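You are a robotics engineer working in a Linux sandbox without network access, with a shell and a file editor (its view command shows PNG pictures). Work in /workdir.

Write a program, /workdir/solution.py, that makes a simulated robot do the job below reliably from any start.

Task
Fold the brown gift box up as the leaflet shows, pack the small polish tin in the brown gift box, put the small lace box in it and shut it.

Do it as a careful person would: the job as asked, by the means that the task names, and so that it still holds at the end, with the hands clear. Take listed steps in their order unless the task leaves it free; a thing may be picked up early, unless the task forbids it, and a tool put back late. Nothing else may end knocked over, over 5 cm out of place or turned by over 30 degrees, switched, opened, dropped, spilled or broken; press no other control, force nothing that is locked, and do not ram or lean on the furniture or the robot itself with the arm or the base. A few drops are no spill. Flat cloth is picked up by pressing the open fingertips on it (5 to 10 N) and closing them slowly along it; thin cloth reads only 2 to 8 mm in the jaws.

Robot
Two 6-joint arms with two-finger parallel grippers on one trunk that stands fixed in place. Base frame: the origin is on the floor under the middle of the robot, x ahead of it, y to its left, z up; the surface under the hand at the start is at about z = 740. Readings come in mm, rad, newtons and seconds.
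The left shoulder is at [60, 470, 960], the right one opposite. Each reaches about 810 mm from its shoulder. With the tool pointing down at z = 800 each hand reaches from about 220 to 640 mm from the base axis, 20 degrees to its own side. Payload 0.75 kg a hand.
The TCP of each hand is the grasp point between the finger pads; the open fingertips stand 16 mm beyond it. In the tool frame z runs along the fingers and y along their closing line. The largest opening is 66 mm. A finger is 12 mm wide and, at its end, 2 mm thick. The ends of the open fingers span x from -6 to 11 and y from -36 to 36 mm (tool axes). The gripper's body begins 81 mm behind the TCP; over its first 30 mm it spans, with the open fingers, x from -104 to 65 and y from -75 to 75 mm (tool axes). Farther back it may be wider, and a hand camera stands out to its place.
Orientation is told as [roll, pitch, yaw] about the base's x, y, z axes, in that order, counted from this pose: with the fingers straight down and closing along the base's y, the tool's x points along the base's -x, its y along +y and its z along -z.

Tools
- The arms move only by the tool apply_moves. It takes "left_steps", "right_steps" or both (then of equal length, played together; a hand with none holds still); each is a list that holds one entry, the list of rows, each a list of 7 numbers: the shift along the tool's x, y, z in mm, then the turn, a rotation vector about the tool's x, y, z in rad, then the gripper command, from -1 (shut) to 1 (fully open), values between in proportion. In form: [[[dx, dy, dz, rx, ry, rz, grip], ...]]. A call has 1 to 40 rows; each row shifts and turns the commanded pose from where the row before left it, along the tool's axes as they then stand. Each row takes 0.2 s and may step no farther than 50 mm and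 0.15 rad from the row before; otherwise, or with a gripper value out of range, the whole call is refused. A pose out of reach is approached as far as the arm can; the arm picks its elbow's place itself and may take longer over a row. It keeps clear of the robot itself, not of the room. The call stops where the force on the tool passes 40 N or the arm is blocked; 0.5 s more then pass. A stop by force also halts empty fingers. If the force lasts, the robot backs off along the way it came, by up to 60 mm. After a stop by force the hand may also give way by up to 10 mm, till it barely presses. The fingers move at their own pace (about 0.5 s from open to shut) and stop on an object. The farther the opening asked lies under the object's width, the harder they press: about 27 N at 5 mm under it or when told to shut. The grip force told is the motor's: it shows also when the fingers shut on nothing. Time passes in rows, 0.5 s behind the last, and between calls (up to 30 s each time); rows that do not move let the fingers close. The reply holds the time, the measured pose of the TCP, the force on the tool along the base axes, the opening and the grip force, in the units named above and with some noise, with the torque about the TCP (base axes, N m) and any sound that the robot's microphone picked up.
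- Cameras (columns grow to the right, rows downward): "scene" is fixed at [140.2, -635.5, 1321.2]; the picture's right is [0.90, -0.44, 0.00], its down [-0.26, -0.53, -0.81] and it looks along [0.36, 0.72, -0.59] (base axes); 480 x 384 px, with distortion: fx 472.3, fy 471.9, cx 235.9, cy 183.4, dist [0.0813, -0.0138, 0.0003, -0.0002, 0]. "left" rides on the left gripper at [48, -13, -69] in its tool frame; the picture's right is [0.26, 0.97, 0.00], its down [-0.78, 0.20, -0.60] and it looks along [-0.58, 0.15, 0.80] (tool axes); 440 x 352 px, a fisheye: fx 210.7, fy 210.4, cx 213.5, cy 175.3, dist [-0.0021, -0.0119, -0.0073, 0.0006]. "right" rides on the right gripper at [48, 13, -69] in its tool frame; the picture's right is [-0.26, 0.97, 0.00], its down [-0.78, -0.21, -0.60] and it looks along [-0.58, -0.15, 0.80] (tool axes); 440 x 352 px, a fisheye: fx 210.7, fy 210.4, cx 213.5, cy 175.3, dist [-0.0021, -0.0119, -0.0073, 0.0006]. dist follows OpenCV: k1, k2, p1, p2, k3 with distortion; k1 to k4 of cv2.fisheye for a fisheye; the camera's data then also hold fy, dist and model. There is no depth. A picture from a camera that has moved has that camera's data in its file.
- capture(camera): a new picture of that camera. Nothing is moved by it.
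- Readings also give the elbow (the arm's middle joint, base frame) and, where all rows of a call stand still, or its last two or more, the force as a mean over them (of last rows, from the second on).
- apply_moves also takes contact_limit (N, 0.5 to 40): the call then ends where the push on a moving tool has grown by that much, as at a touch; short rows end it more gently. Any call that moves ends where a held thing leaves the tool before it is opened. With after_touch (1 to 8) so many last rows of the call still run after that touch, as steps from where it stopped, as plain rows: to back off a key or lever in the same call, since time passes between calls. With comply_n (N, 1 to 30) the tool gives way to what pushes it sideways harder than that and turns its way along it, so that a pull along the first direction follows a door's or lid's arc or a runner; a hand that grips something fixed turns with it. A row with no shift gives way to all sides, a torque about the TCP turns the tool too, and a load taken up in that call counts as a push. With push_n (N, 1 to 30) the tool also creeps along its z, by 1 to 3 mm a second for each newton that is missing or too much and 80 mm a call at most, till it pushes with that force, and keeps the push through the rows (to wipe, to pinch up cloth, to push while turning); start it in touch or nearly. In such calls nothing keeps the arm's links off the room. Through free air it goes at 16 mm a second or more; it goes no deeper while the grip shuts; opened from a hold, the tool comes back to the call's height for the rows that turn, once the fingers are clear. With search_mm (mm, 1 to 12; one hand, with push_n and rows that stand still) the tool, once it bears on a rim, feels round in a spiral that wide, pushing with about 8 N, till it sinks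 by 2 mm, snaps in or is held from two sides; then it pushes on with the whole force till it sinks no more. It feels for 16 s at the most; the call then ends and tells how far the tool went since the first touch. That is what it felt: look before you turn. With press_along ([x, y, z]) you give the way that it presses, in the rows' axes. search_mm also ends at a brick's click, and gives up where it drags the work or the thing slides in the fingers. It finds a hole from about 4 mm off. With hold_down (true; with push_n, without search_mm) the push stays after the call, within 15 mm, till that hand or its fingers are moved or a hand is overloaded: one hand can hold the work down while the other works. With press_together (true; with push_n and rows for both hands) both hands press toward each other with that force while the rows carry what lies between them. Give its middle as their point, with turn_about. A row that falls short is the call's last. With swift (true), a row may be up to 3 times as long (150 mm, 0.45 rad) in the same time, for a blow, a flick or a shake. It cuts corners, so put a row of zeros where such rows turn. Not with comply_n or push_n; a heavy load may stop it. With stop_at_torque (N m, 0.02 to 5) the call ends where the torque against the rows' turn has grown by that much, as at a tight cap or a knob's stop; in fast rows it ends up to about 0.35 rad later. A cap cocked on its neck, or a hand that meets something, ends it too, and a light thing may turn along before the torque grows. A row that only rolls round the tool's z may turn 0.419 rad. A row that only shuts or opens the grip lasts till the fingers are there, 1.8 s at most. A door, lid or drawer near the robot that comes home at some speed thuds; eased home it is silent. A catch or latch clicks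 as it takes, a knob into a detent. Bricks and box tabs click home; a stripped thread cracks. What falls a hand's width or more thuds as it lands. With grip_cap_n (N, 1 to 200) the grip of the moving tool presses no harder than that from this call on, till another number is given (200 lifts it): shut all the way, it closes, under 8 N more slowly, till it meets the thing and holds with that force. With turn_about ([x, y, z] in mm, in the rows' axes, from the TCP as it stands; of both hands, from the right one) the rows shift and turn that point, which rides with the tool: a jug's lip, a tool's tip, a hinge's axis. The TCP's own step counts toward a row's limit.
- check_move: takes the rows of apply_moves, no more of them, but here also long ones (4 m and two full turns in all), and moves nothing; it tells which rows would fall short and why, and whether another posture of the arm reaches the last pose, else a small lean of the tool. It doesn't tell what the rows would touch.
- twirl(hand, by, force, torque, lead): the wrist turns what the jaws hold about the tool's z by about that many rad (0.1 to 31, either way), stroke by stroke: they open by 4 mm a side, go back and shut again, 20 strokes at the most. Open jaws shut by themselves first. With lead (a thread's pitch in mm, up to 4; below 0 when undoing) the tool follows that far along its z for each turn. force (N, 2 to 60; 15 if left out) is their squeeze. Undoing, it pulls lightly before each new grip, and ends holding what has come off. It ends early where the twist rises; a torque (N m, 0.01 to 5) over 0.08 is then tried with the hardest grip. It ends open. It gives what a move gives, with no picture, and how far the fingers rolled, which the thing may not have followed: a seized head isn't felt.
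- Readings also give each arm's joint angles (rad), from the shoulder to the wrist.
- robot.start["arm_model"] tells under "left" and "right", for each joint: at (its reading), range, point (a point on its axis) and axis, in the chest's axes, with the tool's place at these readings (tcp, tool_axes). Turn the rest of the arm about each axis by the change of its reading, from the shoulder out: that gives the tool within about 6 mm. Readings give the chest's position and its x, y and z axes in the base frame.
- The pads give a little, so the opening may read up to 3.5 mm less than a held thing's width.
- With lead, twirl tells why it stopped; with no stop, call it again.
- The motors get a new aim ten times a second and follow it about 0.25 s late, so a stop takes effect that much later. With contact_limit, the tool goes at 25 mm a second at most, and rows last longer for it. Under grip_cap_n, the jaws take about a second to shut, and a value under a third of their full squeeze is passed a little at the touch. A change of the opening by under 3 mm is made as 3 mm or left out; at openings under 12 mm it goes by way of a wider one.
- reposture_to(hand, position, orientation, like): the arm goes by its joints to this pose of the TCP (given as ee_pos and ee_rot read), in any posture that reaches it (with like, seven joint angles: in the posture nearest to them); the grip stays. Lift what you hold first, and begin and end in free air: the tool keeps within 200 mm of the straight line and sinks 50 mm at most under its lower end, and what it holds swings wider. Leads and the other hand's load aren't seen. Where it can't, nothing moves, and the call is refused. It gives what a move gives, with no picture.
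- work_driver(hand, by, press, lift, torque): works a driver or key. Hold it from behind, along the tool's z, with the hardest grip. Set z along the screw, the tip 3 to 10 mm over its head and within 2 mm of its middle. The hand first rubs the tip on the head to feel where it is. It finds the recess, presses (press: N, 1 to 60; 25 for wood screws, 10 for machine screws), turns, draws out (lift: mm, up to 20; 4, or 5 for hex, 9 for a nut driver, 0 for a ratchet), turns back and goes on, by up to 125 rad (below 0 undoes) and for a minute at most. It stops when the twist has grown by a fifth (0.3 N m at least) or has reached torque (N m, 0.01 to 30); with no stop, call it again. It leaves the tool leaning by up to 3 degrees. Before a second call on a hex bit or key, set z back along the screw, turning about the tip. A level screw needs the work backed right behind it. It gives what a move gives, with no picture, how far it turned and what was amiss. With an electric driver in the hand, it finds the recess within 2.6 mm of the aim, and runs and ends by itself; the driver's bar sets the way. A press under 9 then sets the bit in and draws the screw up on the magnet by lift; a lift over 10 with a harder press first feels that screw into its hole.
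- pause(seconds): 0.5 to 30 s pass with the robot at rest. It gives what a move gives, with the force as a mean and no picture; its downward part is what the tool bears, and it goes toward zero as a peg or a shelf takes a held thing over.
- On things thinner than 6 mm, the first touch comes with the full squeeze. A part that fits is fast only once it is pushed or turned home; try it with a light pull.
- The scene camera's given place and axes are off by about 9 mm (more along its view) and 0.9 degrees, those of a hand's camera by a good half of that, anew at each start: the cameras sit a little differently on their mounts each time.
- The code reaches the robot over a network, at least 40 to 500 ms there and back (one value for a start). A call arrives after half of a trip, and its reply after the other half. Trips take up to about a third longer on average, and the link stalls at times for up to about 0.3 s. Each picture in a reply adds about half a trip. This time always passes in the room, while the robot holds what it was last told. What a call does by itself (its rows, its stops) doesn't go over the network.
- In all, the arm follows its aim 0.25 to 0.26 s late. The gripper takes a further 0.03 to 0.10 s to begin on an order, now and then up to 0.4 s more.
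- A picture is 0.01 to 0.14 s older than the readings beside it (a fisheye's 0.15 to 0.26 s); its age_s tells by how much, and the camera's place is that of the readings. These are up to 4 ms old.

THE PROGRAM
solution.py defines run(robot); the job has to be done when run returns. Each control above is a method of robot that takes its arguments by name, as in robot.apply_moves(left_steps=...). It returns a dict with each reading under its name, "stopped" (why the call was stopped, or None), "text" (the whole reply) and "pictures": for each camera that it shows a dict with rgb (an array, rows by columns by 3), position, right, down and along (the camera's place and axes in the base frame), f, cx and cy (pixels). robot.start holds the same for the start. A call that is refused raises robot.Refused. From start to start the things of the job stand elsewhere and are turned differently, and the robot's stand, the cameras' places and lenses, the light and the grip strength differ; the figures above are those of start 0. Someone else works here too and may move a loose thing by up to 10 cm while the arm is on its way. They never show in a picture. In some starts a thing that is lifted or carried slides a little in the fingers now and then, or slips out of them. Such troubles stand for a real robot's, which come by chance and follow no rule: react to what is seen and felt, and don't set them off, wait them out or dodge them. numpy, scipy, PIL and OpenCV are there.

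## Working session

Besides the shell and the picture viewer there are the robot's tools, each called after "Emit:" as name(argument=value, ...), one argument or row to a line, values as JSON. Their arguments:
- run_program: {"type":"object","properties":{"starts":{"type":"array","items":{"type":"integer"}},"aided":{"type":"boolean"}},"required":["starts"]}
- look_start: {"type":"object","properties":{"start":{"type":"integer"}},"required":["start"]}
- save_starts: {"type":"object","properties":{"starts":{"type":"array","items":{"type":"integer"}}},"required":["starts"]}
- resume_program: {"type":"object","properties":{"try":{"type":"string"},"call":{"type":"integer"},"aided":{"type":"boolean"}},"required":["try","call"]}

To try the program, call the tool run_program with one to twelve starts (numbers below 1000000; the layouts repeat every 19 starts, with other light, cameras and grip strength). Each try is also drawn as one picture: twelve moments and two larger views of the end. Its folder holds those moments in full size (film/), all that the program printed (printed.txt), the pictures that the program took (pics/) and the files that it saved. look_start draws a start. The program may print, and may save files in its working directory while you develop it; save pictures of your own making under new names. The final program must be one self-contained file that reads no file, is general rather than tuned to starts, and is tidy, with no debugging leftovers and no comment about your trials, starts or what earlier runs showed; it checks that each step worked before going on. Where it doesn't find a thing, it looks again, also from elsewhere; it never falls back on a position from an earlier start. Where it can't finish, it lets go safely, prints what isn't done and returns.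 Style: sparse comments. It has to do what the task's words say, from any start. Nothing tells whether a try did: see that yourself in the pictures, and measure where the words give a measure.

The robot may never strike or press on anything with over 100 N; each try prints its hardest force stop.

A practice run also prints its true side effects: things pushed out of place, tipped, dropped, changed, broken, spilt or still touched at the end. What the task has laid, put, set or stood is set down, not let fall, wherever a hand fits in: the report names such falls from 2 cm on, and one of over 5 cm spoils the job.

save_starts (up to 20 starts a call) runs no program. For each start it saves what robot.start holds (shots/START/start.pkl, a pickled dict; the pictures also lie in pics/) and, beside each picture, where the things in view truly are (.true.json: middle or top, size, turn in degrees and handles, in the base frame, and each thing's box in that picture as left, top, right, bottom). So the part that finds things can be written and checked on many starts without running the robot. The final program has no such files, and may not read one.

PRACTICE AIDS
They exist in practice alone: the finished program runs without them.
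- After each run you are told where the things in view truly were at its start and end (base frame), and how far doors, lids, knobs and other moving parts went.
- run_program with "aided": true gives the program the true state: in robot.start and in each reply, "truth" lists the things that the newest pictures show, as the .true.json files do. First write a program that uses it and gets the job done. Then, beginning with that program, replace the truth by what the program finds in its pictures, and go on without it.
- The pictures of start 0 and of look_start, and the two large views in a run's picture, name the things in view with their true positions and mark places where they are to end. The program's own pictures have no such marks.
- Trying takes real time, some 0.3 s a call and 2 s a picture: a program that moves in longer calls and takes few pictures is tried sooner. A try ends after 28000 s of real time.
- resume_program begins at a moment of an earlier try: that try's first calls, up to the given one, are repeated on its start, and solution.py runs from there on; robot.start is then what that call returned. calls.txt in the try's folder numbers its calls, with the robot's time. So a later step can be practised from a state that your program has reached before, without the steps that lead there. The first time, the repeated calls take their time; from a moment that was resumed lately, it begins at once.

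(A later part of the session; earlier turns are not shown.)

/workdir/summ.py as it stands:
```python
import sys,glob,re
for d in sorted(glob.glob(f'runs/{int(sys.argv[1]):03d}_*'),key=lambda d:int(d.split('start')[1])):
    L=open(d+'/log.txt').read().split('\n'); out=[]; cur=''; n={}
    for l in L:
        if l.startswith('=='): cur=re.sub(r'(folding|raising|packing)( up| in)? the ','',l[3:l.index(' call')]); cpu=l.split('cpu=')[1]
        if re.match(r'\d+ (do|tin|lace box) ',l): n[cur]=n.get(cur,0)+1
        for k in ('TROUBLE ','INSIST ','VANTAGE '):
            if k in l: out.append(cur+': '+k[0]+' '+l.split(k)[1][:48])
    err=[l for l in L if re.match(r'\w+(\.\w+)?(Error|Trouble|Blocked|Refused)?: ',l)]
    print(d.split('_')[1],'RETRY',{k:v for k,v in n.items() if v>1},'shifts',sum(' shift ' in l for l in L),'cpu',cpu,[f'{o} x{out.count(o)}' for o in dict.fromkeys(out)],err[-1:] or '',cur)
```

Emit:
run_program(
  starts=[65,73,84,92,28,29,31],
  aided=true,
)

```text
start 65: the program ran to its end; ended at 2270 s after 635 calls; force stops 2, the hardest at 40 N; side effects: none; picture: runs/067_start65/film.png
truly, at the start (base frame, mm): brown gift box middle [418.0, -239.0, 741.0], turned 143.0 degrees; small polish tin middle [519.0, 4.0, 749.0], turned -115.0 degrees; brown gift box inside top [417.0, -241.0, 743.0], turned 143.0 degrees; small lace box middle [620.0, -72.0, 749.0], turned -119.0 degrees; brown gift box back wall middle [363.0, -312.0, 741.0], turned to -0.0 degrees (shut 90.0, open 0.0); brown gift box left back ear middle [452.0, -378.0, 741.0], turned to 0.0 degrees (shut 90.0, open 0.0); brown gift box left side middle [506.0, -306.0, 741.0], turned to 0.0 degrees (shut 90.0, open 0.0); brown gift box lid middle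 [312.0, -380.0, 741.0], turned to -0.0 degrees (shut 90.0, open 0.0); brown gift box right back ear middle [275.0, -245.0, 741.0], turned to 0.0 degrees (shut 90.0, open 0.0); brown gift box right side middle [330.0, -172.0, 741.0], turned to 0.0 degrees (shut 90.0, open 0.0); brown gift box left lid wing middle [390.0, -442.0, 741.0], turned to 0.0 degrees (shut 90.0, open 0.0); brown gift box front wall middle [473.0, -167.0, 741.0], turned to -0.0 degrees (shut 90.0, open 0.0); brown gift box right lid wing middle [230.0, -322.0, 741.0], turned to 0.0 degrees (shut 90.0, open 0.0); brown gift box wall top middle [489.0, -145.0, 741.0], turned to -0.0 degrees (shut 90.0, open 0.0); brown gift box left front ear middle [562.0, -232.0, 741.0], turned to -0.0 degrees (shut 90.0, open 0.0); leaflet middle [550.0, -515.0, 873.0], turned -138.0 degrees
truly, at the end (base frame, mm): brown gift box middle [417.0, -140.0, 741.0], turned -18.0 degrees; brown gift box wall top middle [398.0, -201.0, 789.0], turned to 91.7 degrees (shut 90.0, open 0.0); brown gift box front wall middle [397.0, -204.0, 766.0], turned to 89.4 degrees (shut 90.0, open 0.0); brown gift box inner wall middle [399.0, -197.0, 766.0], turned to 87.4 degrees (shut 90.0, open 0.0); brown gift box lid flap middle [400.0, -193.0, 767.0], turned to 85.9 degrees (shut 90.0, open 0.0); brown gift box left lid wing middle [343.0, -112.0, 770.0], turned to 101.0 degrees (shut 90.0, open 0.0); brown gift box lid middle [419.0, -133.0, 788.0], turned to 93.8 degrees (shut 90.0, open 0.0); brown gift box left side middle [335.0, -114.0, 766.0], turned to 90.0 degrees (shut 90.0, open 0.0); brown gift box back wall middle [437.0, -76.0, 766.0], turned to 87.5 degrees (shut 90.0, open 0.0); brown gift box right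 side middle [499.0, -166.0, 766.0], turned to 89.6 degrees (shut 90.0, open 0.0); shoe cream jar middle [660.0, 54.0, 766.0], turned -130.0 degrees; leaflet middle [550.0, -515.0, 873.0], turned -138.0 degrees; shoe cream jar middle [720.0, -6.0, 766.0], turned -145.0 degrees
truly, parts that move: brown gift box back wall turns from 90 (shut) to 0 (open) degrees: -0 at the start, -1.7 to 90.6 on the way, 87.5 at the end; brown gift box left back ear turns from 90 (shut) to 0 (open) degrees: 0 at the start, -30.4 to 154.2 on the way, 89.4 at the end; brown gift box left side turns from 90 (shut) to 0 (open) degrees: 0 at the start, 0 to 147.3 on the way, 90 at the end; brown gift box lid turns from 90 (shut) to 0 (open) degrees: -0 at the start, -0 to 93.8 on the way, 93.8 at the end; brown gift box right back ear turns from 90 (shut) to 0 (open) degrees: 0 at the start, -72.4 to 153.3 on the way, 89.4 at the end; brown gift box right side turns from 90 (shut) to 0 (open) degrees: 0 at the start, 0 to 158.9 on the way, 89.6 at the end; brown gift box left lid wing turns from 90 (shut) to 0 (open) degrees: 0 at the start, 0 to 168.9 on the way, 101 at the end; brown gift box front wall turns from 90 (shut) to 0 (open) degrees: -0 at the start, -0 to 90.5 on the way, 89.4 at the end
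push: stopped in row 5 (right hand): the force on the tool passed its limit at 40 N (the readings are from after the stop); the commanded pose is now the measured one
push: stopped in row 6 (right hand): the force on the tool passed its limit at 40 N (the readings are from after the stop); the commanded pose is now the measured one

start 73: the program ran to its end; ended at 2249 s after 693 calls; force stops 1, the hardest at 40 N; side effects: none; picture: runs/067_start73/film.png
truly, at the start (base frame, mm): brown gift box middle [447.0, -213.0, 741.0], turned 123.0 degrees; small polish tin middle [449.0, 9.0, 749.0], turned -134.0 degrees; brown gift box inside top [445.0, -213.0, 743.0], turned 123.0 degrees; small lace box middle [533.0, 60.0, 749.0], turned -125.0 degrees; brown gift box back wall middle [371.0, -262.0, 741.0], turned to -0.0 degrees (shut 90.0, open 0.0); brown gift box right back ear middle [310.0, -170.0, 741.0], turned to 0.0 degrees (shut 90.0, open 0.0); brown gift box lid middle [299.0, -309.0, 741.0], turned to -0.0 degrees (shut 90.0, open 0.0); brown gift box right side middle [386.0, -120.0, 741.0], turned to 0.0 degrees (shut 90.0, open 0.0); brown gift box right lid wing middle [242.0, -227.0, 741.0], turned to 0.0 degrees (shut 90.0, open 0.0); brown gift box left back ear middle [432.0, -354.0, 741.0], turned to 0.0 degrees (shut 90.0, open 0.0); brown gift box left lid wing middle [352.0, -394.0, 741.0], turned to 0.0 degrees (shut 90.0, open 0.0); brown gift box left side middle [507.0, -305.0, 741.0], turned to 0.0 degrees (shut 90.0, open 0.0); brown gift box lid flap middle [232.0, -354.0, 741.0], turned to 0.0 degrees (shut 90.0, open 0.0); brown gift box front wall middle [522.0, -163.0, 741.0], turned to -0.0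 degrees (shut 90.0, open 0.0); brown gift box right front ear middle [463.0, -69.0, 741.0], turned to -0.0 degrees (shut 90.0, open 0.0); brown gift box wall top middle [545.0, -148.0, 741.0], turned to -0.0 degrees (shut 90.0, open 0.0)
truly, at the end (base frame, mm): brown gift box middle [468.0, 17.0, 741.0], turned 153.0 degrees; brown gift box right lid wing middle [396.0, 49.0, 776.0], turned to 100.0 degrees (shut 90.0, open 0.0); brown gift box right side middle [391.0, 56.0, 766.0], turned to 89.7 degrees (shut 90.0, open 0.0); brown gift box wall top middle [496.0, 74.0, 790.0], turned to 89.4 degrees (shut 90.0, open 0.0); brown gift box back wall middle [438.0, -43.0, 766.0], turned to 87.2 degrees (shut 90.0, open 0.0); brown gift box lid middle [465.0, 11.0, 793.0], turned to 89.5 degrees (shut 90.0, open 0.0); brown gift box lid flap middle [493.0, 67.0, 777.0], turned to 89.5 degrees (shut 90.0, open 0.0); brown gift box inner wall middle [495.0, 71.0, 766.0], turned to 89.8 degrees (shut 90.0, open 0.0); brown gift box front wall middle [498.0, 77.0, 766.0], turned to 89.4 degrees (shut 90.0, open 0.0); brown gift box left side middle [545.0, -21.0, 766.0], turned to 90.2 degrees (shut 90.0, open 0.0); shoe cream jar middle [660.0, 125.0, 766.0], turned -130.0 degrees; leaflet middle [647.0, -384.0, 873.0], turned -130.0 degrees; shoe cream jar middle [720.0, 65.0, 766.0], turned -145.0 degrees
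truly, parts that move: brown gift box back wall turns from 90 (shut) to 0 (open) degrees: -0 at the start, -1.7 to 90.6 on the way, 87.2 at the end; brown gift box right back ear turns from 90 (shut) to 0 (open) degrees: 0 at the start, -69.4 to 154 on the way, 89.4 at the end; brown gift box lid turns from 90 (shut) to 0 (open) degrees: -0 at the start, -0.3 to 94.9 on the way, 89.5 at the end; brown gift box right side turns from 90 (shut) to 0 (open) degrees: 0 at the start, 0 to 157.9 on the way, 89.7 at the end; brown gift box right lid wing turns from 90 (shut) to 0 (open) degrees: 0 at the start, 0 to 172 on the way, 100 at the end; brown gift box left back ear turns from 90 (shut) to 0 (open) degrees: 0 at the start, -49.8 to 154.2 on the way, 89.4 at the end; brown gift box left lid wing turns from 90 (shut) to 0 (open) degrees: 0 at the start, 0 to 171.7 on the way, 102.2 at the end; brown gift box left side turns from 90 (shut) to 0 (open) degrees: 0 at the start, 0 to 152.1 on the way, 90.2 at the end
carry: the box is not where it was
carry: the lace box does not stay put
carry: the box is not where it was
push: stopped in row 6 (right hand): the force on the tool passed its limit at 40 N (the readings are from after the stop); the commanded pose is now the measured one

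start 84: the program ran to its end; ended at 1917 s after 566 calls; force stops 0; side effects: none; picture: runs/067_start84/film.png
truly, at the start (base frame, mm): brown gift box middle [418.0, -239.0, 741.0], turned 143.0 degrees; small polish tin middle [519.0, 4.0, 749.0], turned -115.0 degrees; brown gift box inside top [417.0, -241.0, 743.0], turned 143.0 degrees; small lace box middle [620.0, -72.0, 749.0], turned -119.0 degrees; brown gift box back wall middle [363.0, -312.0, 741.0], turned to -0.0 degrees (shut 90.0, open 0.0); brown gift box left back ear middle [452.0, -378.0, 741.0], turned to 0.0 degrees (shut 90.0, open 0.0); brown gift box right front ear middle [386.0, -99.0, 741.0], turned to -0.0 degrees (shut 90.0, open 0.0); brown gift box left side middle [506.0, -306.0, 741.0], turned to 0.0 degrees (shut 90.0, open 0.0); brown gift box lid middle [312.0, -380.0, 741.0], turned to -0.0 degrees (shut 90.0, open 0.0); brown gift box right back ear middle [275.0, -245.0, 741.0], turned to 0.0 degrees (shut 90.0, open 0.0); brown gift box right side middle [330.0, -172.0, 741.0], turned to 0.0 degrees (shut 90.0, open 0.0); brown gift box left lid wing middle [390.0, -442.0, 741.0], turned to 0.0 degrees (shut 90.0, open 0.0); brown gift box front wall middle [473.0, -167.0, 741.0], turned to -0.0 degrees (shut 90.0, open 0.0); brown gift box right lid wing middle [230.0, -322.0, 741.0], turned to 0.0 degrees (shut 90.0, open 0.0); leaflet middle [550.0, -515.0, 873.0], turned -138.0 degrees; brown gift box left front ear middle [562.0, -232.0, 741.0], turned to -0.0 degrees (shut 90.0, open 0.0)
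truly, at the end (base frame, mm): brown gift box middle [368.0, -165.0, 741.0], turned -21.0 degrees; brown gift box wall top middle [345.0, -224.0, 789.0], turned to 91.2 degrees (shut 90.0, open 0.0); brown gift box front wall middle [344.0, -227.0, 766.0], turned to 89.4 degrees (shut 90.0, open 0.0); brown gift box lid flap middle [348.0, -216.0, 768.0], turned to 86.5 degrees (shut 90.0, open 0.0); brown gift box inner wall middle [346.0, -220.0, 766.0], turned to 87.9 degrees (shut 90.0, open 0.0); brown gift box lid middle [370.0, -158.0, 789.0], turned to 93.2 degrees (shut 90.0, open 0.0); brown gift box left lid wing middle [295.0, -132.0, 771.0], turned to 97.8 degrees (shut 90.0, open 0.0); brown gift box left side middle [287.0, -134.0, 766.0], turned to 90.1 degrees (shut 90.0, open 0.0); brown gift box back wall middle [392.0, -101.0, 766.0], turned to 87.5 degrees (shut 90.0, open 0.0); brown gift box right side middle [448.0, -195.0, 766.0], turned to 89.7 degrees (shut 90.0, open 0.0); leaflet middle [550.0, -515.0, 873.0], turned -138.0 degrees; shoe cream jar middle [660.0, 54.0, 766.0], turned -130.0 degrees
truly, parts that move: brown gift box back wall turns from 90 (shut) to 0 (open) degrees: -0 at the start, -1.7 to 90.7 on the way, 87.5 at the end; brown gift box left back ear turns from 90 (shut) to 0 (open) degrees: 0 at the start, -60.4 to 153.6 on the way, 89.4 at the end; brown gift box right front ear turns from 90 (shut) to 0 (open) degrees: -0 at the start, -69 to 153.4 on the way, 89.6 at the end; brown gift box left side turns from 90 (shut) to 0 (open) degrees: 0 at the start, 0 to 155.2 on the way, 90.1 at the end; brown gift box lid turns from 90 (shut) to 0 (open) degrees: -0 at the start, -0 to 93.2 on the way, 93.2 at the end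; brown gift box right back ear turns from 90 (shut) to 0 (open) degrees: 0 at the start, -69 to 155.3 on the way, 89.4 at the end; brown gift box right side turns from 90 (shut) to 0 (open) degrees: 0 at the start, 0 to 157.8 on the way, 89.7 at the end; brown gift box left lid wing turns from 90 (shut) to 0 (open) degrees: 0 at the start, 0 to 163.6 on the way, 97.8 at the end
carry: the lace box is not in the jaws

start 92: the program ran to its end; ended at 3107 s after 959 calls; force stops 0; side effects: none; picture: runs/067_start92/film.png
truly, at the start (base frame, mm): brown gift box middle [446.0, -213.0, 741.0], turned 123.0 degrees; small polish tin middle [449.0, 9.0, 749.0], turned -134.0 degrees; brown gift box inside top [445.0, -214.0, 743.0], turned 123.0 degrees; small lace box middle [533.0, 60.0, 749.0], turned -125.0 degrees; brown gift box back wall middle [371.0, -263.0, 741.0], turned to -0.0 degrees (shut 90.0, open 0.0); brown gift box left back ear middle [432.0, -355.0, 741.0], turned to 0.0 degrees (shut 90.0, open 0.0); brown gift box lid middle [299.0, -309.0, 741.0], turned to -0.0 degrees (shut 90.0, open 0.0); brown gift box left lid wing middle [352.0, -395.0, 741.0], turned to 0.0 degrees (shut 90.0, open 0.0); brown gift box left side middle [507.0, -305.0, 741.0], turned to 0.0 degrees (shut 90.0, open 0.0); brown gift box right back ear middle [310.0, -170.0, 741.0], turned to 0.0 degrees (shut 90.0, open 0.0); leaflet middle [646.0, -382.0, 873.0], turned -130.0 degrees; brown gift box right lid wing middle [242.0, -228.0, 741.0], turned to 0.0 degrees (shut 90.0, open 0.0); brown gift box right side middle [386.0, -120.0, 741.0], turned to 0.0 degrees (shut 90.0, open 0.0); brown gift box lid flap middle [231.0, -354.0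, 741.0], turned to 0.0 degrees (shut 90.0, open 0.0); brown gift box front wall middle [522.0, -163.0, 741.0], turned to -0.0 degrees (shut 90.0, open 0.0); brown gift box left front ear middle [584.0, -254.0, 741.0], turned to -0.0 degrees (shut 90.0, open 0.0)
truly, at the end (base frame, mm): brown gift box middle [439.0, -24.0, 741.0], turned 152.0 degrees; small polish tin middle [482.0, -40.0, 752.0], turned -61.0 degrees; brown gift box inside top [438.0, -25.0, 743.0], turned 152.0 degrees; small lace box middle [422.0, -17.0, 752.0], turned 157.0 degrees; brown gift box lid flap middle [405.0, -87.0, 907.0], turned to -74.2 degrees (shut 90.0, open 0.0); brown gift box lid middle [403.0, -91.0, 837.0], turned to 57.6 degrees (shut 90.0, open 0.0); brown gift box right lid wing middle [342.0, -39.0, 834.0], turned to 101.4 degrees (shut 90.0, open 0.0); brown gift box left lid wing middle [481.0, -112.0, 834.0], turned to 101.1 degrees (shut 90.0, open 0.0); brown gift box right side middle [363.0, 16.0, 766.0], turned to 91.6 degrees (shut 90.0, open 0.0); brown gift box back wall middle [401.0, -96.0, 760.0], turned to 51.7 degrees (shut 90.0, open 0.0); brown gift box wall top middle [468.0, 33.0, 790.0], turned to 89.3 degrees (shut 90.0, open 0.0); brown gift box right back ear middle [357.0, -52.0, 765.0], turned to 89.5 degrees (shut 90.0, open 0.0); brown gift box left back ear middle [461.0, -107.0, 765.0], turned to 88.9 degrees (shut 90.0, open 0.0); brown gift box inner wall middle [466.0, 29.0, 766.0], turned to 89.9 degrees (shut 90.0, open 0.0); brown gift box front wall middle [470.0, 36.0, 766.0], turned to 89.4 degrees (shut 90.0, open 0.0); brown gift box left side middle [515.0, -63.0, 766.0], turned to 91.5 degrees (shut 90.0, open 0.0)
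truly, parts that move: brown gift box back wall turns from 90 (shut) to 0 (open) degrees: -0 at the start, -1.7 to 90.6 on the way, 51.7 at the end; brown gift box left back ear turns from 90 (shut) to 0 (open) degrees: 0 at the start, -18.5 to 154.1 on the way, 88.9 at the end; brown gift box lid turns from 90 (shut) to 0 (open) degrees: -0 at the start, -0.2 to 96.4 on the way, 57.6 at the end; brown gift box left lid wing turns from 90 (shut) to 0 (open) degrees: 0 at the start, 0 to 172 on the way, 101.1 at the end; brown gift box left side turns from 90 (shut) to 0 (open) degrees: 0 at the start, 0 to 142.6 on the way, 91.5 at the end; brown gift box right back ear turns from 90 (shut) to 0 (open) degrees: 0 at the start, -51.7 to 154.9 on the way, 89.5 at the end; brown gift box right lid wing turns from 90 (shut) to 0 (open) degrees: 0 at the start, 0 to 169.3 on the way, 101.4 at the end; brown gift box right side turns from 90 (shut) to 0 (open) degrees: 0 at the start, 0 to 152.5 on the way, 91.6 at the end
carry: the box is not where it was
carry: the box is not where it was
carry: the lace box does not stay put
shutting the box: it did not take; once more

start 28: the program ran to its end; ended at 1578 s after 422 calls; force stops 0; side effects: none; picture: runs/067_start28/film.png
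truly, at the start (base frame, mm): brown gift box middle [385.0, 43.0, 741.0], turned -169.0 degrees; small polish tin middle [360.0, 317.0, 749.0], turned -43.0 degrees; brown gift box inside top [385.0, 42.0, 743.0], turned -169.0 degrees; small lace box middle [488.0, 260.0, 749.0], turned -112.0 degrees; shoe cream jar middle [378.0, 455.0, 766.0], turned -85.0 degrees; shoe cream jar middle [463.0, 455.0, 766.0], turned -100.0 degrees; foot rest middle [403.0, 540.0, 753.0], turned 0.0 degrees; brown gift box right back ear middle [294.0, -67.0, 741.0], turned to 0.0 degrees (shut 90.0, open 0.0); brown gift box right side middle [276.0, 21.0, 741.0], turned to 0.0 degrees (shut 90.0, open 0.0); shoe cream jar middle [548.0, 455.0, 766.0], turned -70.0 degrees; brown gift box back wall middle [403.0, -46.0, 741.0], turned to -0.0 degrees (shut 90.0, open 0.0); brown gift box right lid wing middle [323.0, -152.0, 741.0], turned to 0.0 degrees (shut 90.0, open 0.0); brown gift box right front ear middle [258.0, 112.0, 741.0], turned to -0.0 degrees (shut 90.0, open 0.0); thumb nut middle [528.0, 540.0, 747.0], turned 0.0 degrees; brown gift box lid middle [420.0, -129.0, 741.0], turned to -0.0 degrees (shut 90.0, open 0.0); brown gift box front wall middle [367.0, 132.0, 741.0], turned to -0.0 degrees (shut 90.0, open 0.0)
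truly, at the end (base frame, mm): brown gift box right side middle [347.0, 105.0, 766.0], turned to 90.6 degrees (shut 90.0, open 0.0); brown gift box right lid wing middle [350.0, 97.0, 768.0], turned to 98.2 degrees (shut 90.0, open 0.0); brown gift box back wall middle [383.0, 1.0, 766.0], turned to 87.6 degrees (shut 90.0, open 0.0); brown gift box wall top middle [454.0, 111.0, 790.0], turned to 89.3 degrees (shut 90.0, open 0.0); brown gift box lid middle [416.0, 52.0, 786.0], turned to 95.5 degrees (shut 90.0, open 0.0); brown gift box inner wall middle [452.0, 108.0, 766.0], turned to 89.9 degrees (shut 90.0, open 0.0); brown gift box front wall middle [456.0, 114.0, 766.0], turned to 89.4 degrees (shut 90.0, open 0.0); brown gift box lid flap middle [450.0, 104.0, 763.0], turned to 84.2 degrees (shut 90.0, open 0.0); brown gift box left side middle [492.0, 11.0, 766.0], turned to 90.4 degrees (shut 90.0, open 0.0); shoe cream jar middle [378.0, 455.0, 766.0], turned -85.0 degrees; shoe cream jar middle [463.0, 455.0, 766.0], turned -100.0 degrees; leaflet middle [705.0, 89.0, 873.0], turned -92.0 degrees; shoe cream jar middle [548.0, 455.0, 766.0], turned -70.0 degrees
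truly, parts that move: brown gift box right back ear turns from 90 (shut) to 0 (open) degrees: 0 at the start, -76.5 to 154.8 on the way, 89.5 at the end; brown gift box right side turns from 90 (shut) to 0 (open) degrees: 0 at the start, 0 to 160.2 on the way, 90.6 at the end; brown gift box back wall turns from 90 (shut) to 0 (open) degrees: -0 at the start, -1.7 to 90.6 on the way, 87.6 at the end; brown gift box right lid wing turns from 90 (shut) to 0 (open) degrees: 0 at the start, 0 to 165 on the way, 98.2 at the end; brown gift box right front ear turns from 90 (shut) to 0 (open) degrees: -0 at the start, -76.6 to 154.5 on the way, 89.6 at the end; brown gift box lid turns from 90 (shut) to 0 (open) degrees: -0 at the start, -0.1 to 95.5 on the way, 95.5 at the end; brown gift box front wall turns from 90 (shut) to 0 (open) degrees: -0 at the start, -0 to 90.5 on the way, 89.4 at the end; brown gift box left front ear turns from 90 (shut) to 0 (open) degrees: -0 at the start, -73.6 to 155.7 on the way, 89.6 at the end

start 29: the program ran to its end; ended at 1582 s after 430 calls; force stops 0; side effects: none; picture: runs/067_start29/film.png
truly, at the start (base frame, mm): brown gift box middle [430.0, 29.0, 741.0], turned -166.0 degrees; small polish tin middle [361.0, 319.0, 749.0], turned -104.0 degrees; brown gift box inside top [431.0, 27.0, 743.0], turned -166.0 degrees; small lace box middle [478.0, 315.0, 749.0], turned -120.0 degrees; shoe cream jar middle [378.0, 455.0, 766.0], turned -85.0 degrees; shoe cream jar middle [463.0, 455.0, 766.0], turned -100.0 degrees; brown gift box right side middle [323.0, 2.0, 741.0], turned to 0.0 degrees (shut 90.0, open 0.0); brown gift box right back ear middle [345.0, -86.0, 741.0], turned to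 0.0 degrees (shut 90.0, open 0.0); brown gift box right front ear middle [301.0, 91.0, 741.0], turned to -0.0 degrees (shut 90.0, open 0.0); shoe cream jar middle [548.0, 455.0, 766.0], turned -70.0 degrees; foot rest middle [403.0, 540.0, 753.0], turned 0.0 degrees; brown gift box back wall middle [453.0, -59.0, 741.0], turned to -0.0 degrees (shut 90.0, open 0.0); brown gift box front wall middle [408.0, 117.0, 741.0], turned to -0.0 degrees (shut 90.0, open 0.0); brown gift box right lid wing middle [377.0, -169.0, 741.0], turned to 0.0 degrees (shut 90.0, open 0.0); brown gift box inner wall middle [395.0, 169.0, 741.0], turned to -0.0 degrees (shut 90.0, open 0.0); brown gift box wall top middle [401.0, 143.0, 741.0], turned to -0.0 degrees (shut 90.0, open 0.0)
truly, at the end (base frame, mm): brown gift box right lid wing middle [355.0, 108.0, 771.0], turned to 94.2 degrees (shut 90.0, open 0.0); brown gift box right side middle [352.0, 115.0, 766.0], turned to 90.2 degrees (shut 90.0, open 0.0); brown gift box lid middle [420.0, 61.0, 789.0], turned to 93.1 degrees (shut 90.0, open 0.0); brown gift box back wall middle [387.0, 11.0, 766.0], turned to 87.5 degrees (shut 90.0, open 0.0); brown gift box wall top middle [459.0, 120.0, 790.0], turned to 88.1 degrees (shut 90.0, open 0.0); brown gift box inner wall middle [457.0, 117.0, 766.0], turned to 91.0 degrees (shut 90.0, open 0.0); brown gift box front wall middle [461.0, 123.0, 766.0], turned to 89.4 degrees (shut 90.0, open 0.0); brown gift box left side middle [496.0, 19.0, 766.0], turned to 89.5 degrees (shut 90.0, open 0.0); shoe cream jar middle [378.0, 455.0, 766.0], turned -85.0 degrees; shoe cream jar middle [463.0, 455.0, 766.0], turned -100.0 degrees; shoe cream jar middle [548.0, 455.0, 766.0],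 turned -70.0 degrees; foot rest middle [403.0, 540.0, 753.0], turned 0.0 degrees
truly, parts that move: brown gift box right side turns from 90 (shut) to 0 (open) degrees: 0 at the start, 0 to 158.8 on the way, 90.2 at the end; brown gift box right back ear turns from 90 (shut) to 0 (open) degrees: 0 at the start, -72.2 to 155.2 on the way, 90.2 at the end; brown gift box right front ear turns from 90 (shut) to 0 (open) degrees: -0 at the start, -72.2 to 155.3 on the way, 89.6 at the end; brown gift box back wall turns from 90 (shut) to 0 (open) degrees: -0 at the start, -1.9 to 90.6 on the way, 87.5 at the end; brown gift box front wall turns from 90 (shut) to 0 (open) degrees: -0 at the start, -0 to 90.6 on the way, 89.4 at the end; brown gift box right lid wing turns from 90 (shut) to 0 (open) degrees: 0 at the start, 0 to 171.1 on the way, 94.2 at the end; brown gift box inner wall turns from 90 (shut) to 0 (open) degrees: -0 at the start, -0 to 111.8 on the way, 91 at the end; brown gift box wall top turns from 90 (shut) to 0 (open) degrees: -0 at the start, -0 to 97.9 on the way, 88.1 at the end

start 31: the program ran to its end; ended at 1474 s after 430 calls; force stops 0; side effects: none; picture: runs/067_start31/film.png
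truly, at the start (base frame, mm): brown gift box middle [385.0, 47.0, 741.0], turned -164.0 degrees; small polish tin middle [379.0, 316.0, 749.0], turned -85.0 degrees; brown gift box inside top [386.0, 45.0, 743.0], turned -164.0 degrees; small lace box middle [499.0, 287.0, 749.0], turned -61.0 degrees; brown gift box inner wall middle [345.0, 186.0, 741.0], turned to 0.0 degrees (shut 90.0, open 0.0); shoe cream jar middle [378.0, 455.0, 766.0], turned -85.0 degrees; brown gift box wall top middle [352.0, 160.0, 741.0], turned to -0.0 degrees (shut 90.0, open 0.0); shoe cream jar middle [463.0, 455.0, 766.0], turned -100.0 degrees; brown gift box left front ear middle [466.0, 166.0, 741.0], turned to -0.0 degrees (shut 90.0, open 0.0); brown gift box front wall middle [360.0, 134.0, 741.0], turned to -0.0 degrees (shut 90.0, open 0.0); brown gift box right side middle [279.0, 16.0, 741.0], turned to 0.0 degrees (shut 90.0, open 0.0); brown gift box right back ear middle [304.0, -71.0, 741.0], turned to 0.0 degrees (shut 90.0, open 0.0); shoe cream jar middle [548.0, 455.0, 766.0], turned -70.0 degrees; brown gift box right front ear middle [253.0, 105.0, 741.0], turned to -0.0 degrees (shut 90.0, open 0.0); brown gift box back wall middle [410.0, -40.0, 741.0], turned to -0.0 degrees (shut 90.0, open 0.0); foot rest middle [403.0, 540.0, 753.0], turned 0.0 degrees
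truly, at the end (base frame, mm): brown gift box right side middle [345.0, 118.0, 766.0], turned to 91.6 degrees (shut 90.0, open 0.0); brown gift box lid middle [412.0, 63.0, 789.0], turned to 93.0 degrees (shut 90.0, open 0.0); brown gift box wall top middle [452.0, 121.0, 790.0], turned to 89.1 degrees (shut 90.0, open 0.0); brown gift box back wall middle [377.0, 13.0, 766.0], turned to 87.5 degrees (shut 90.0, open 0.0); brown gift box lid flap middle [447.0, 114.0, 769.0], turned to 86.6 degrees (shut 90.0, open 0.0); brown gift box inner wall middle [450.0, 118.0, 766.0], turned to 90.0 degrees (shut 90.0, open 0.0); brown gift box front wall middle [454.0, 124.0, 766.0], turned to 89.4 degrees (shut 90.0, open 0.0); brown gift box left side middle [486.0, 19.0, 766.0], turned to 90.7 degrees (shut 90.0, open 0.0); shoe cream jar middle [378.0, 455.0, 766.0], turned -85.0 degrees; shoe cream jar middle [463.0, 455.0, 766.0], turned -100.0 degrees; shoe cream jar middle [548.0, 455.0, 766.0], turned -70.0 degrees; foot rest middle [403.0, 540.0, 753.0], turned 0.0 degrees
truly, parts that move: brown gift box inner wall turns from 90 (shut) to 0 (open) degrees: 0 at the start, 0 to 112.6 on the way, 90 at the end; brown gift box wall top turns from 90 (shut) to 0 (open) degrees: -0 at the start, -0 to 97.5 on the way, 89.1 at the end; brown gift box left front ear turns from 90 (shut) to 0 (open) degrees: -0 at the start, -74.9 to 154.8 on the way, 89.6 at the end; brown gift box front wall turns from 90 (shut) to 0 (open) degrees: -0 at the start, -0 to 90.5 on the way, 89.4 at the end; brown gift box right side turns from 90 (shut) to 0 (open) degrees: 0 at the start, 0 to 159.7 on the way, 91.6 at the end; brown gift box right back ear turns from 90 (shut) to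 0 (open) degrees: 0 at the start, -75.1 to 154.6 on the way, 91.1 at the end; brown gift box right front ear turns from 90 (shut) to 0 (open) degrees: -0 at the start, -75.1 to 154.9 on the way, 89.6 at the end; brown gift box back wall turns from 90 (shut) to 0 (open) degrees: -0 at the start, -1.8 to 90.6 on the way, 87.5 at the end
```

```bash
cd /workdir; python3 summ.py 67 | cut -c1-330; for n in 73 92; do echo "#### $n"; sed -n '/== making room/,/== raising the lid/p' runs/067_start$n/log.txt | cut -c1-150 | head -44; done
```

```text
start28 RETRY {} shifts 4 cpu 212 []  end
start29 RETRY {} shifts 4 cpu 231 []  end
start31 RETRY {} shifts 5 cpu 200 []  end
start65 RETRY {'making room': 2, 'shutting the box': 2} shifts 11 cpu 1033 ['lid: T stopped in row 5 (right hand): the force on the  x1', 'lid: T stopped in row 6 (right hand): the force on the  x1']  end
start73 RETRY {'making room': 5, 'shutting the box': 3} shifts 10 cpu 1342 ['making room: T the box is not where it was Le[4 0 3] Re[-4  1   x1', 'making room: T the lace box does not stay put |  x1', 'making room: T the box is not where it was |  x1', 'lid: T stopped in row 6 (right hand): the force on the  x1']  end
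start84 RETRY {'making room': 2, 'lace box': 2, 'shutting the box': 2} shifts 7 cpu 753 ['lace box: T the lace box is not in the jaws |  x1']  end
start92 RETRY {'making room': 5, 'left side': 2, 'rolling the inner wall over': 2, 'lace box': 2, 'shutting the box': 8} shifts 9 cpu 1834 ['making room: T the box is not where it was |  x2', 'making room: T the lace box does not stay put |  x1', 'shutting the box: I it did not take Re[ 5  8 -9] |  x1'] ['dev.Trouble: it did not
#### 73
== making room call 38 t=160 cpu=59
38 tin right 3.0 [-200.  230.  120.   -8.] | 
41 spot tin [442.4   9.7 740. ] 0.92 Le[5 1 0] Re[-2  1 -3] | #16 true [449.   9. 749.] yaw -134.0
46 gripped 53.0 Le[6 1 0] | 
50 fit 2 () 0.84 117 45.0 | #18 d(-8 -1 -0.2)  | 
55 set down 53.0 Le[7 1 0] Re[0 1 3] | 
58 spot tin [ 353.3 -508.1  740. ] 1.0 Le[7 1 0] | #19 true [ 362. -508.  749.] yaw -131.0
62 fit 2 () 0.93 1447 675.0 | #21 d(-8 -1 -0.1)  | 
62 lace box right 13.7 [-280.  250.  330.   40.] Le[ 3  1 -2] Re[-26   0 -13] | 
65 spot lace box [523.4  58.7 740. ] 0.92 Re[-2  2 -5] | #22 true [533.  60. 749.] yaw -125.0
67 spot lace box [525.4  57.7 740. ] 0.98 Re[ 0  3 -2] | #23 true [533.  60. 749.] yaw -125.0
69 spot lace box [525.4  57.7 740. ] 0.96 | #24 true [533.  60. 749.] yaw -125.0
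73 gripped 41.2 | 
77 fit 2 () 0.50 488 59.0 | #26 d(-9 3 0.4)  | 
77 fit 2 (120, 36) 0.45 336 20.0 | #26 d(25 -7 19.5)  | 
83 set down 41.2 Le[4 0 3] | 
85 TROUBLE the box is not where it was Le[4 0 3] Re[-4  1  1] | 
95 fit 2 () 0.95 1427 681.0 | #28 d(-8 -1 -0.2)  | 
97 locate lace box [525.4  57.7 740. ] [0.98] Re[-3  3  0] | #29 true [531.  61. 749.] yaw -125.0
97 lace box right 13.4 [-280.  250.  330.   40.] Re[-3  3  0] | 
100 spot lace box [521.4  59.7 740. ] 0.89 | #30 true [531.  61. 749.] yaw -125.0
102 spot lace box [523.4  59.7 740. ] 0.98 | #31 true [531.  61. 749.] yaw -125.0
104 spot lace box [523.4  59.7 740. ] 0.95 | #32 true [531.  61. 749.] yaw -125.0
106 spot lace box [524.4  59.7 740. ] 0.98 | #33 true [531.  61. 749.] yaw -125.0
106 TROUBLE the lace box does not stay put | 
116 fit 2 () 0.92 1475 682.0 | #35 d(-8 -2 -0.2)  | 
118 locate lace box [524.4  57.7 740. ] [0.98] Re[-4  1 -1] | #36 true [531.  61. 749.] yaw -125.0
118 lace box right 13.2 [-280.  210.  120.  -32.] Re[-4  1 -1] | 
121 spot lace box [525.4  58.7 740. ] 0.98 Re[ 2 -1  3] | #37 true [531.  61. 749.] yaw -125.0
123 spot lace box [524.4  58.7 740. ] 0.96 | #38 true [531.  61. 749.] yaw -125.0
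128 gripped 41.2 Re[-1 -4  2] | 
132 fit 2 () 0.48 482 57.0 | #40 d(-9 3 0.3)  | 
132 fit 2 (120, 36) 0.42 511 44.0 | #40 d(21 -6 18.3)  | 
138 set down 41.2 Re[ 2 -4  6] | 
140 TROUBLE the box is not where it was | 
150 fit 2 () 0.93 1480 702.0 | #42 d(-8 -2 -0.2)  | 
152 locate lace box [525.4  59.7 740. ] [0.98] Re[-3  5 -2] | #43 true [533.  63. 749.] yaw -124.0
152 lace box right 13.4 [-280.  250.  330.   40.] Re[-3  5 -2] | 
155 spot lace box [523.4  61.7 740. ] 0.93 | #44 true [533.  63. 749.] yaw -124.0
158 gripped 41.2 Re[ 4 -2  4] | 
162 fit 2 () 0.59 489 64.0 | #46 d(-7 2 1.1)  | 
167 set down 41.6 Re[-2 -2  5] | 
170 spot lace box [ 394.3 -580.9  740. ] 0.96 | #47 true [ 403. -584.  749.] yaw -85.0
174 fit 2 () 0.94 1479 687.0 | #49 d(-8 -2 -0.2)  | 
#### 92
== making room call 38 t=155 cpu=59
38 tin right 3.2 [-200.  230.  120.   -8.] | 
41 spot tin [442.9   9.4 740. ] 0.98 | #16 true [449.   9. 749.] yaw -134.0
45 gripped 53.0 Re[ 0  2 -4] | 
49 fit 2 () 0.90 327 168.0 | #18 d(-7 -1 -0.3)  | 
53 set down 53.0 | 
56 spot tin [ 357.5 -507.5  740. ] 1.0 | #19 true [ 366. -507.  749.] yaw -131.0
60 fit 2 () 0.93 1432 636.0 | #21 d(-7 -2 -0.2)  | 
60 lace box right 14.2 [-280.  250.  330.   40.] Re[-25  -2 -11] | 
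63 spot lace box [523.9  59.4 740. ] 0.95 | #22 true [533.  60. 749.] yaw -125.0
67 gripped 41.4 | 
71 fit 2 () 0.46 426 53.0 | #24 d(-4 -0 2.2)  | 
71 fit 2 (120, 36) 0.48 500 29.0 | #24 d(96 -98 -14.3)  | 
77 set down 41.4 | 
79 TROUBLE the box is not where it was | 
89 fit 2 () 0.95 1433 647.0 | #26 d(-7 -1 -0.2)  | 
91 locate lace box [526.9  58.4 740. ] [0.98] | #27 true [533.  60. 749.] yaw -124.0
91 lace box right 13.7 [-280.  250.  330.   40.] | 
94 spot lace box [523.9  58.4 740. ] 0.97 | #28 true [533.  60. 749.] yaw -124.0
99 gripped 41.4 | 
103 fit 2 () 0.49 413 54.0 | #30 d(-10 2 -0.6)  | 
103 fit 2 (120, 36) 0.44 410 23.0 | #30 d(50 33 -37.4)  | 
109 set down 41.4 | 
111 TROUBLE the box is not where it was | 
121 fit 2 () 0.94 1439 648.0 | #32 d(-7 -1 -0.2)  | 
123 locate lace box [524.9  58.4 740. ] [0.98] | #33 true [531.  59. 749.] yaw -124.0
123 lace box right 13.6 [-280.  250.  330.   40.] | 
126 spot lace box [521.9  58.4 740. ] 0.97 | #34 true [531.  59. 749.] yaw -124.0
128 spot lace box [522.9  57.4 740. ] 0.98 | #35 true [531.  59. 749.] yaw -124.0
130 spot lace box [520.9  59.4 740. ] 0.96 | #36 true [531.  59. 749.] yaw -124.0
132 spot lace box [522.9  58.4 740. ] 0.98 | #37 true [531.  59. 749.] yaw -124.0
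132 TROUBLE the lace box does not stay put | 
142 fit 2 () 0.93 1444 640.0 | #39 d(-8 -1 -0.2)  | 
144 locate lace box [524.9  57.4 740. ] [0.98] | #40 true [531.  59. 749.] yaw -124.0
144 lace box right 13.6 [-280.  250.  330.   40.] | 
147 spot lace box [521.9  58.4 740. ] 0.97 | #41 true [531.  59. 749.] yaw -124.0
151 gripped 41.1 Re[ 3 -4  3] | 
155 fit 2 () 0.47 431 47.0 | #43 d(-5 1 1.2)  | 
155 fit 2 (120, 36) 0.52 410 34.0 | #43 d(-23 20 -9.1)  | 
159 set down 42.9 Re[-8 -4  1] | 
162 spot lace box [ 311.9 -555.2  740. ] 0.97 Le[2 0 3] Re[-6  0  2] | #44 true [ 320. -558.  749.] yaw -94.0
166 fit 2 () 0.93 1405 624.0 | #46 d(-7 -1 -0.3)  | 
== raising the lid call 166 t=0 cpu=77
```

```bash
cd /workdir && for n in 73 92; do echo "#### $n"; sed -n '/== shutting/,$p' runs/067_start$n/log.txt | cut -c1-170 | head -42; done; ls runs/067_start92/film | head -20
```

```text
#### 73
== shutting the box call 630 t=0 cpu=1298
630 search 7 [462.   3. 153.] 5.3 Le[-1 -3  2] Re[-5  0  0] | 
630 shift left [462.   3. 153.] 0.1 Le[-1 -3  2] Re[-5  0  0] | 
639 fit 2 () 0.78 3060 774.0 | #123 d(-8 -1 -0.1) wt:94/89 | x=467 y=6 yaw=153
639 do shut right 1.5 Le[ 0 -4  0] Re[-2  4  0] | 
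647 half Le[ 1 -2 -6] Re[ 5  3 -3] | y=10 bw=91 lid=58 lfe=90
654 tucked Le[ 1  3 -3] Re[ 7 -3  0] | y=13 lid=56 lf=137 ls=91
655 down Le[ 3  5 -4] Re[ 6  0 -1] | bw=88 lid=66
656 down Le[ 3  6 -5] Re[6 0 0] | lid=70
657 down Le[ 4  6 -6] Re[ 6 -3  3] | bw=91 lf=134
658 out Re[ 6  0 -1] | bw=86 lid=82 lf=93
660 front Le[-8 10 20] Re[ 6  0 -2] | 
661 bear Le[-7 10 19] Re[ 6  0 -2] | 
662 bear Le[-7 11 18] Re[ 6  0 -2] | 
663 bear Le[-5 11 18] Re[ 7  1 -3] | 
664 bear Le[-4 10 17] Re[ 6  1 -3] | llw=109
670 fit 2 () 0.89 1811 595.0 | #125 d(-7 -1 0.2) wt:94/89 lf:70/90 rlw:106/100 | y=17 lid=89 lf=90 rlw=100 llw=103
676 fit 4 () 0.87 3148 1079.0 | #127 d(-5 1 0.2) wt:94/89 lf:70/90 rs:95/90 rlw:106/100 | 
676 do latch right 1.2 Le[0 1 4] Re[3 3 0] | 
684 fit 2 () 0.93 1585 591.0 | #129 d(-5 2 0.2) fw:94/89 wt:94/89 bw:82/87 lid:92/88 lf:73/90 rs:96/90 rlw:106/100 | lfe=92
684 do latch right 1.3 Le[-1  1  8] Re[ 6  5 -1] | 
692 fit 2 () 0.92 1646 586.0 | #131 d(-4 2 -0.2) fw:94/89 wt:94/89 bw:82/87 lid:95/90 rs:96/90 rlw:106/100 | 
== end call 692 t=0 cpu=1342
693 end Le[-1  0  8] Re[7 5 0] | 
#### 92
== shutting the box call 667 t=0 cpu=1834
667 search 8 [460.   0. 153.] 5.4 Re[ 2  2 -4] | 
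667 shift left [460.   0. 153.] 0.0 Re[ 2  2 -4] | 
676 fit 2 () 0.75 3136 807.0 | #125 d(-7 -0 -0.3) wt:94/89 iw:99/90 llw:107/103 | x=463 y=1 yaw=152
676 do shut right 1.7 Re[ 2  2 -4] | 
684 half Re[-2  3 -7] | y=4 bw=90 lid=63 rlw=104 lfe=90
691 tucked Le[-3 -3  5] Re[-1  2 -7] | y=0 bw=85 lid=73 lf=66 rlw=101
692 down Re[ -1   4 -10] | x=460 y=-2 lid=80 lf=62
693 down Le[0 2 4] Re[-1  4 -7] | lid=82
694 down Le[-1  6  8] | rlw=104
695 out Le[-1  0  6] | rfe=92
697 front Le[-6  6 18] | rfe=90
698 bear Le[-5  7 16] Re[-1  1 -3] | rlw=109
699 bear Le[-5  6 15] Re[-1  2 -4] | lf=56 rlw=111
700 bear Le[-4  5 13] Re[-1  2 -5] | lf=51 rlw=115
701 bear Le[-1  3  3] Re[ -1   4 -10] | lid=89 lf=1 rlw=131
707 fit 2 () 0.80 2408 574.0 | #127 d(-8 -1 -0.1) wt:93/89 iw:98/90 lf:31/21 llw:106/100 | bw=52 lid=52 lf=21 rlw=101 lfe=93
713 fit 4 () 0.75 5111 980.0 | #129 d(-8 -1 -0.1) wt:93/89 iw:98/90 lf:30/21 llw:106/100 | 
713 do shut right 1.5 | 
721 half Re[ 1  5 -7] | bw=84 lid=71 lfe=90
727 tucked Le[0 4 5] Re[ 3  2 -7] | y=-4 lid=77 lf=26
728 down Le[1 8 4] Re[  2   6 -12] | x=458 y=-8 lid=82
729 down Le[ 2 10  2] Re[  2   6 -11] | bw=88 lid=85
730 down Le[ 2 10  3] Re[ 2  5 -8] | 
731 out Le[0 0 4] Re[ 1  6 -9] | lf=18 lfe=93
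733 front Le[-1  2  5] Re[ 1  7 -9] | lf=10 lfe=90
734 bear Le[-2  2  3] Re[ 1  7 -9] | lf=2
735 bear Re[  1   7 -10] | lf=-28
741 fit 2 () 0.79 2023 560.0 | #131 d(-8 -1 -0.3) wt:93/89 iw:97/90 lf:-7/-3 rlw:105/101 llw:105/99 | x=455 y=-5 bw=52 lid=55 lf=-3 lfe=93
747 fit 4 () 0.74 4443 980.0 | #133 d(-8 -0 -0.4) wt:93/89 iw:97/90 rfe:93/90 rlw:106/101 llw:105/99 | 
747 do shut right 1.4 Re[ 5  4 -5] | 
755 half Le[-3 -3 -1] Re[ 1  3 -5] | x=457 y=-1 bw=84 lid=69 lfe=90
760 tucked Le[-1  3  5] Re[ 3  0 -5] | y=-6 lid=77 lf=0
761 down Le[0 7 4] Re[ 3  4 -9] | y=-9 lid=82 rs=92
762 down Le[1 9 2] Re[  3   4 -10] | lid=86 rs=89
763 down Le[ 1 10  2] Re[ 3  3 -7] | bw=89
764 out Re[ 3  5 -9] | lid=91
766 front Le[-2  2  4] Re[  3   6 -10] | 
767 bear Re[  3   6 -10] | lf=-24
773 fit 2 () 0.76 2137 573.0 | #135 d(-8 0 -0.3) iw:96/90 lf:-7/-3 rfe:94/90 rlw:106/100 llw:105/99 | x=451 y=-7 bw=52 lid=56 lf=-3 ls=88 lfe=94
779 fit 4 () 0.73 4550 959.0 | #137 d(-8 0 -0.3) iw:96/90 rfe:94/90 rlw:106/100 llw:105/99 | 
779 do shut right 1.3 Re[ 5  6 -8] | 
00_0s.png
01_62s.png
02_129s.png
03_256s.png
04_414s.png
05_669s.png
06_995s.png
07_1229s.png
08_1546s.png
09_2037s.png
10_2515s.png
11_3107s.png
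```

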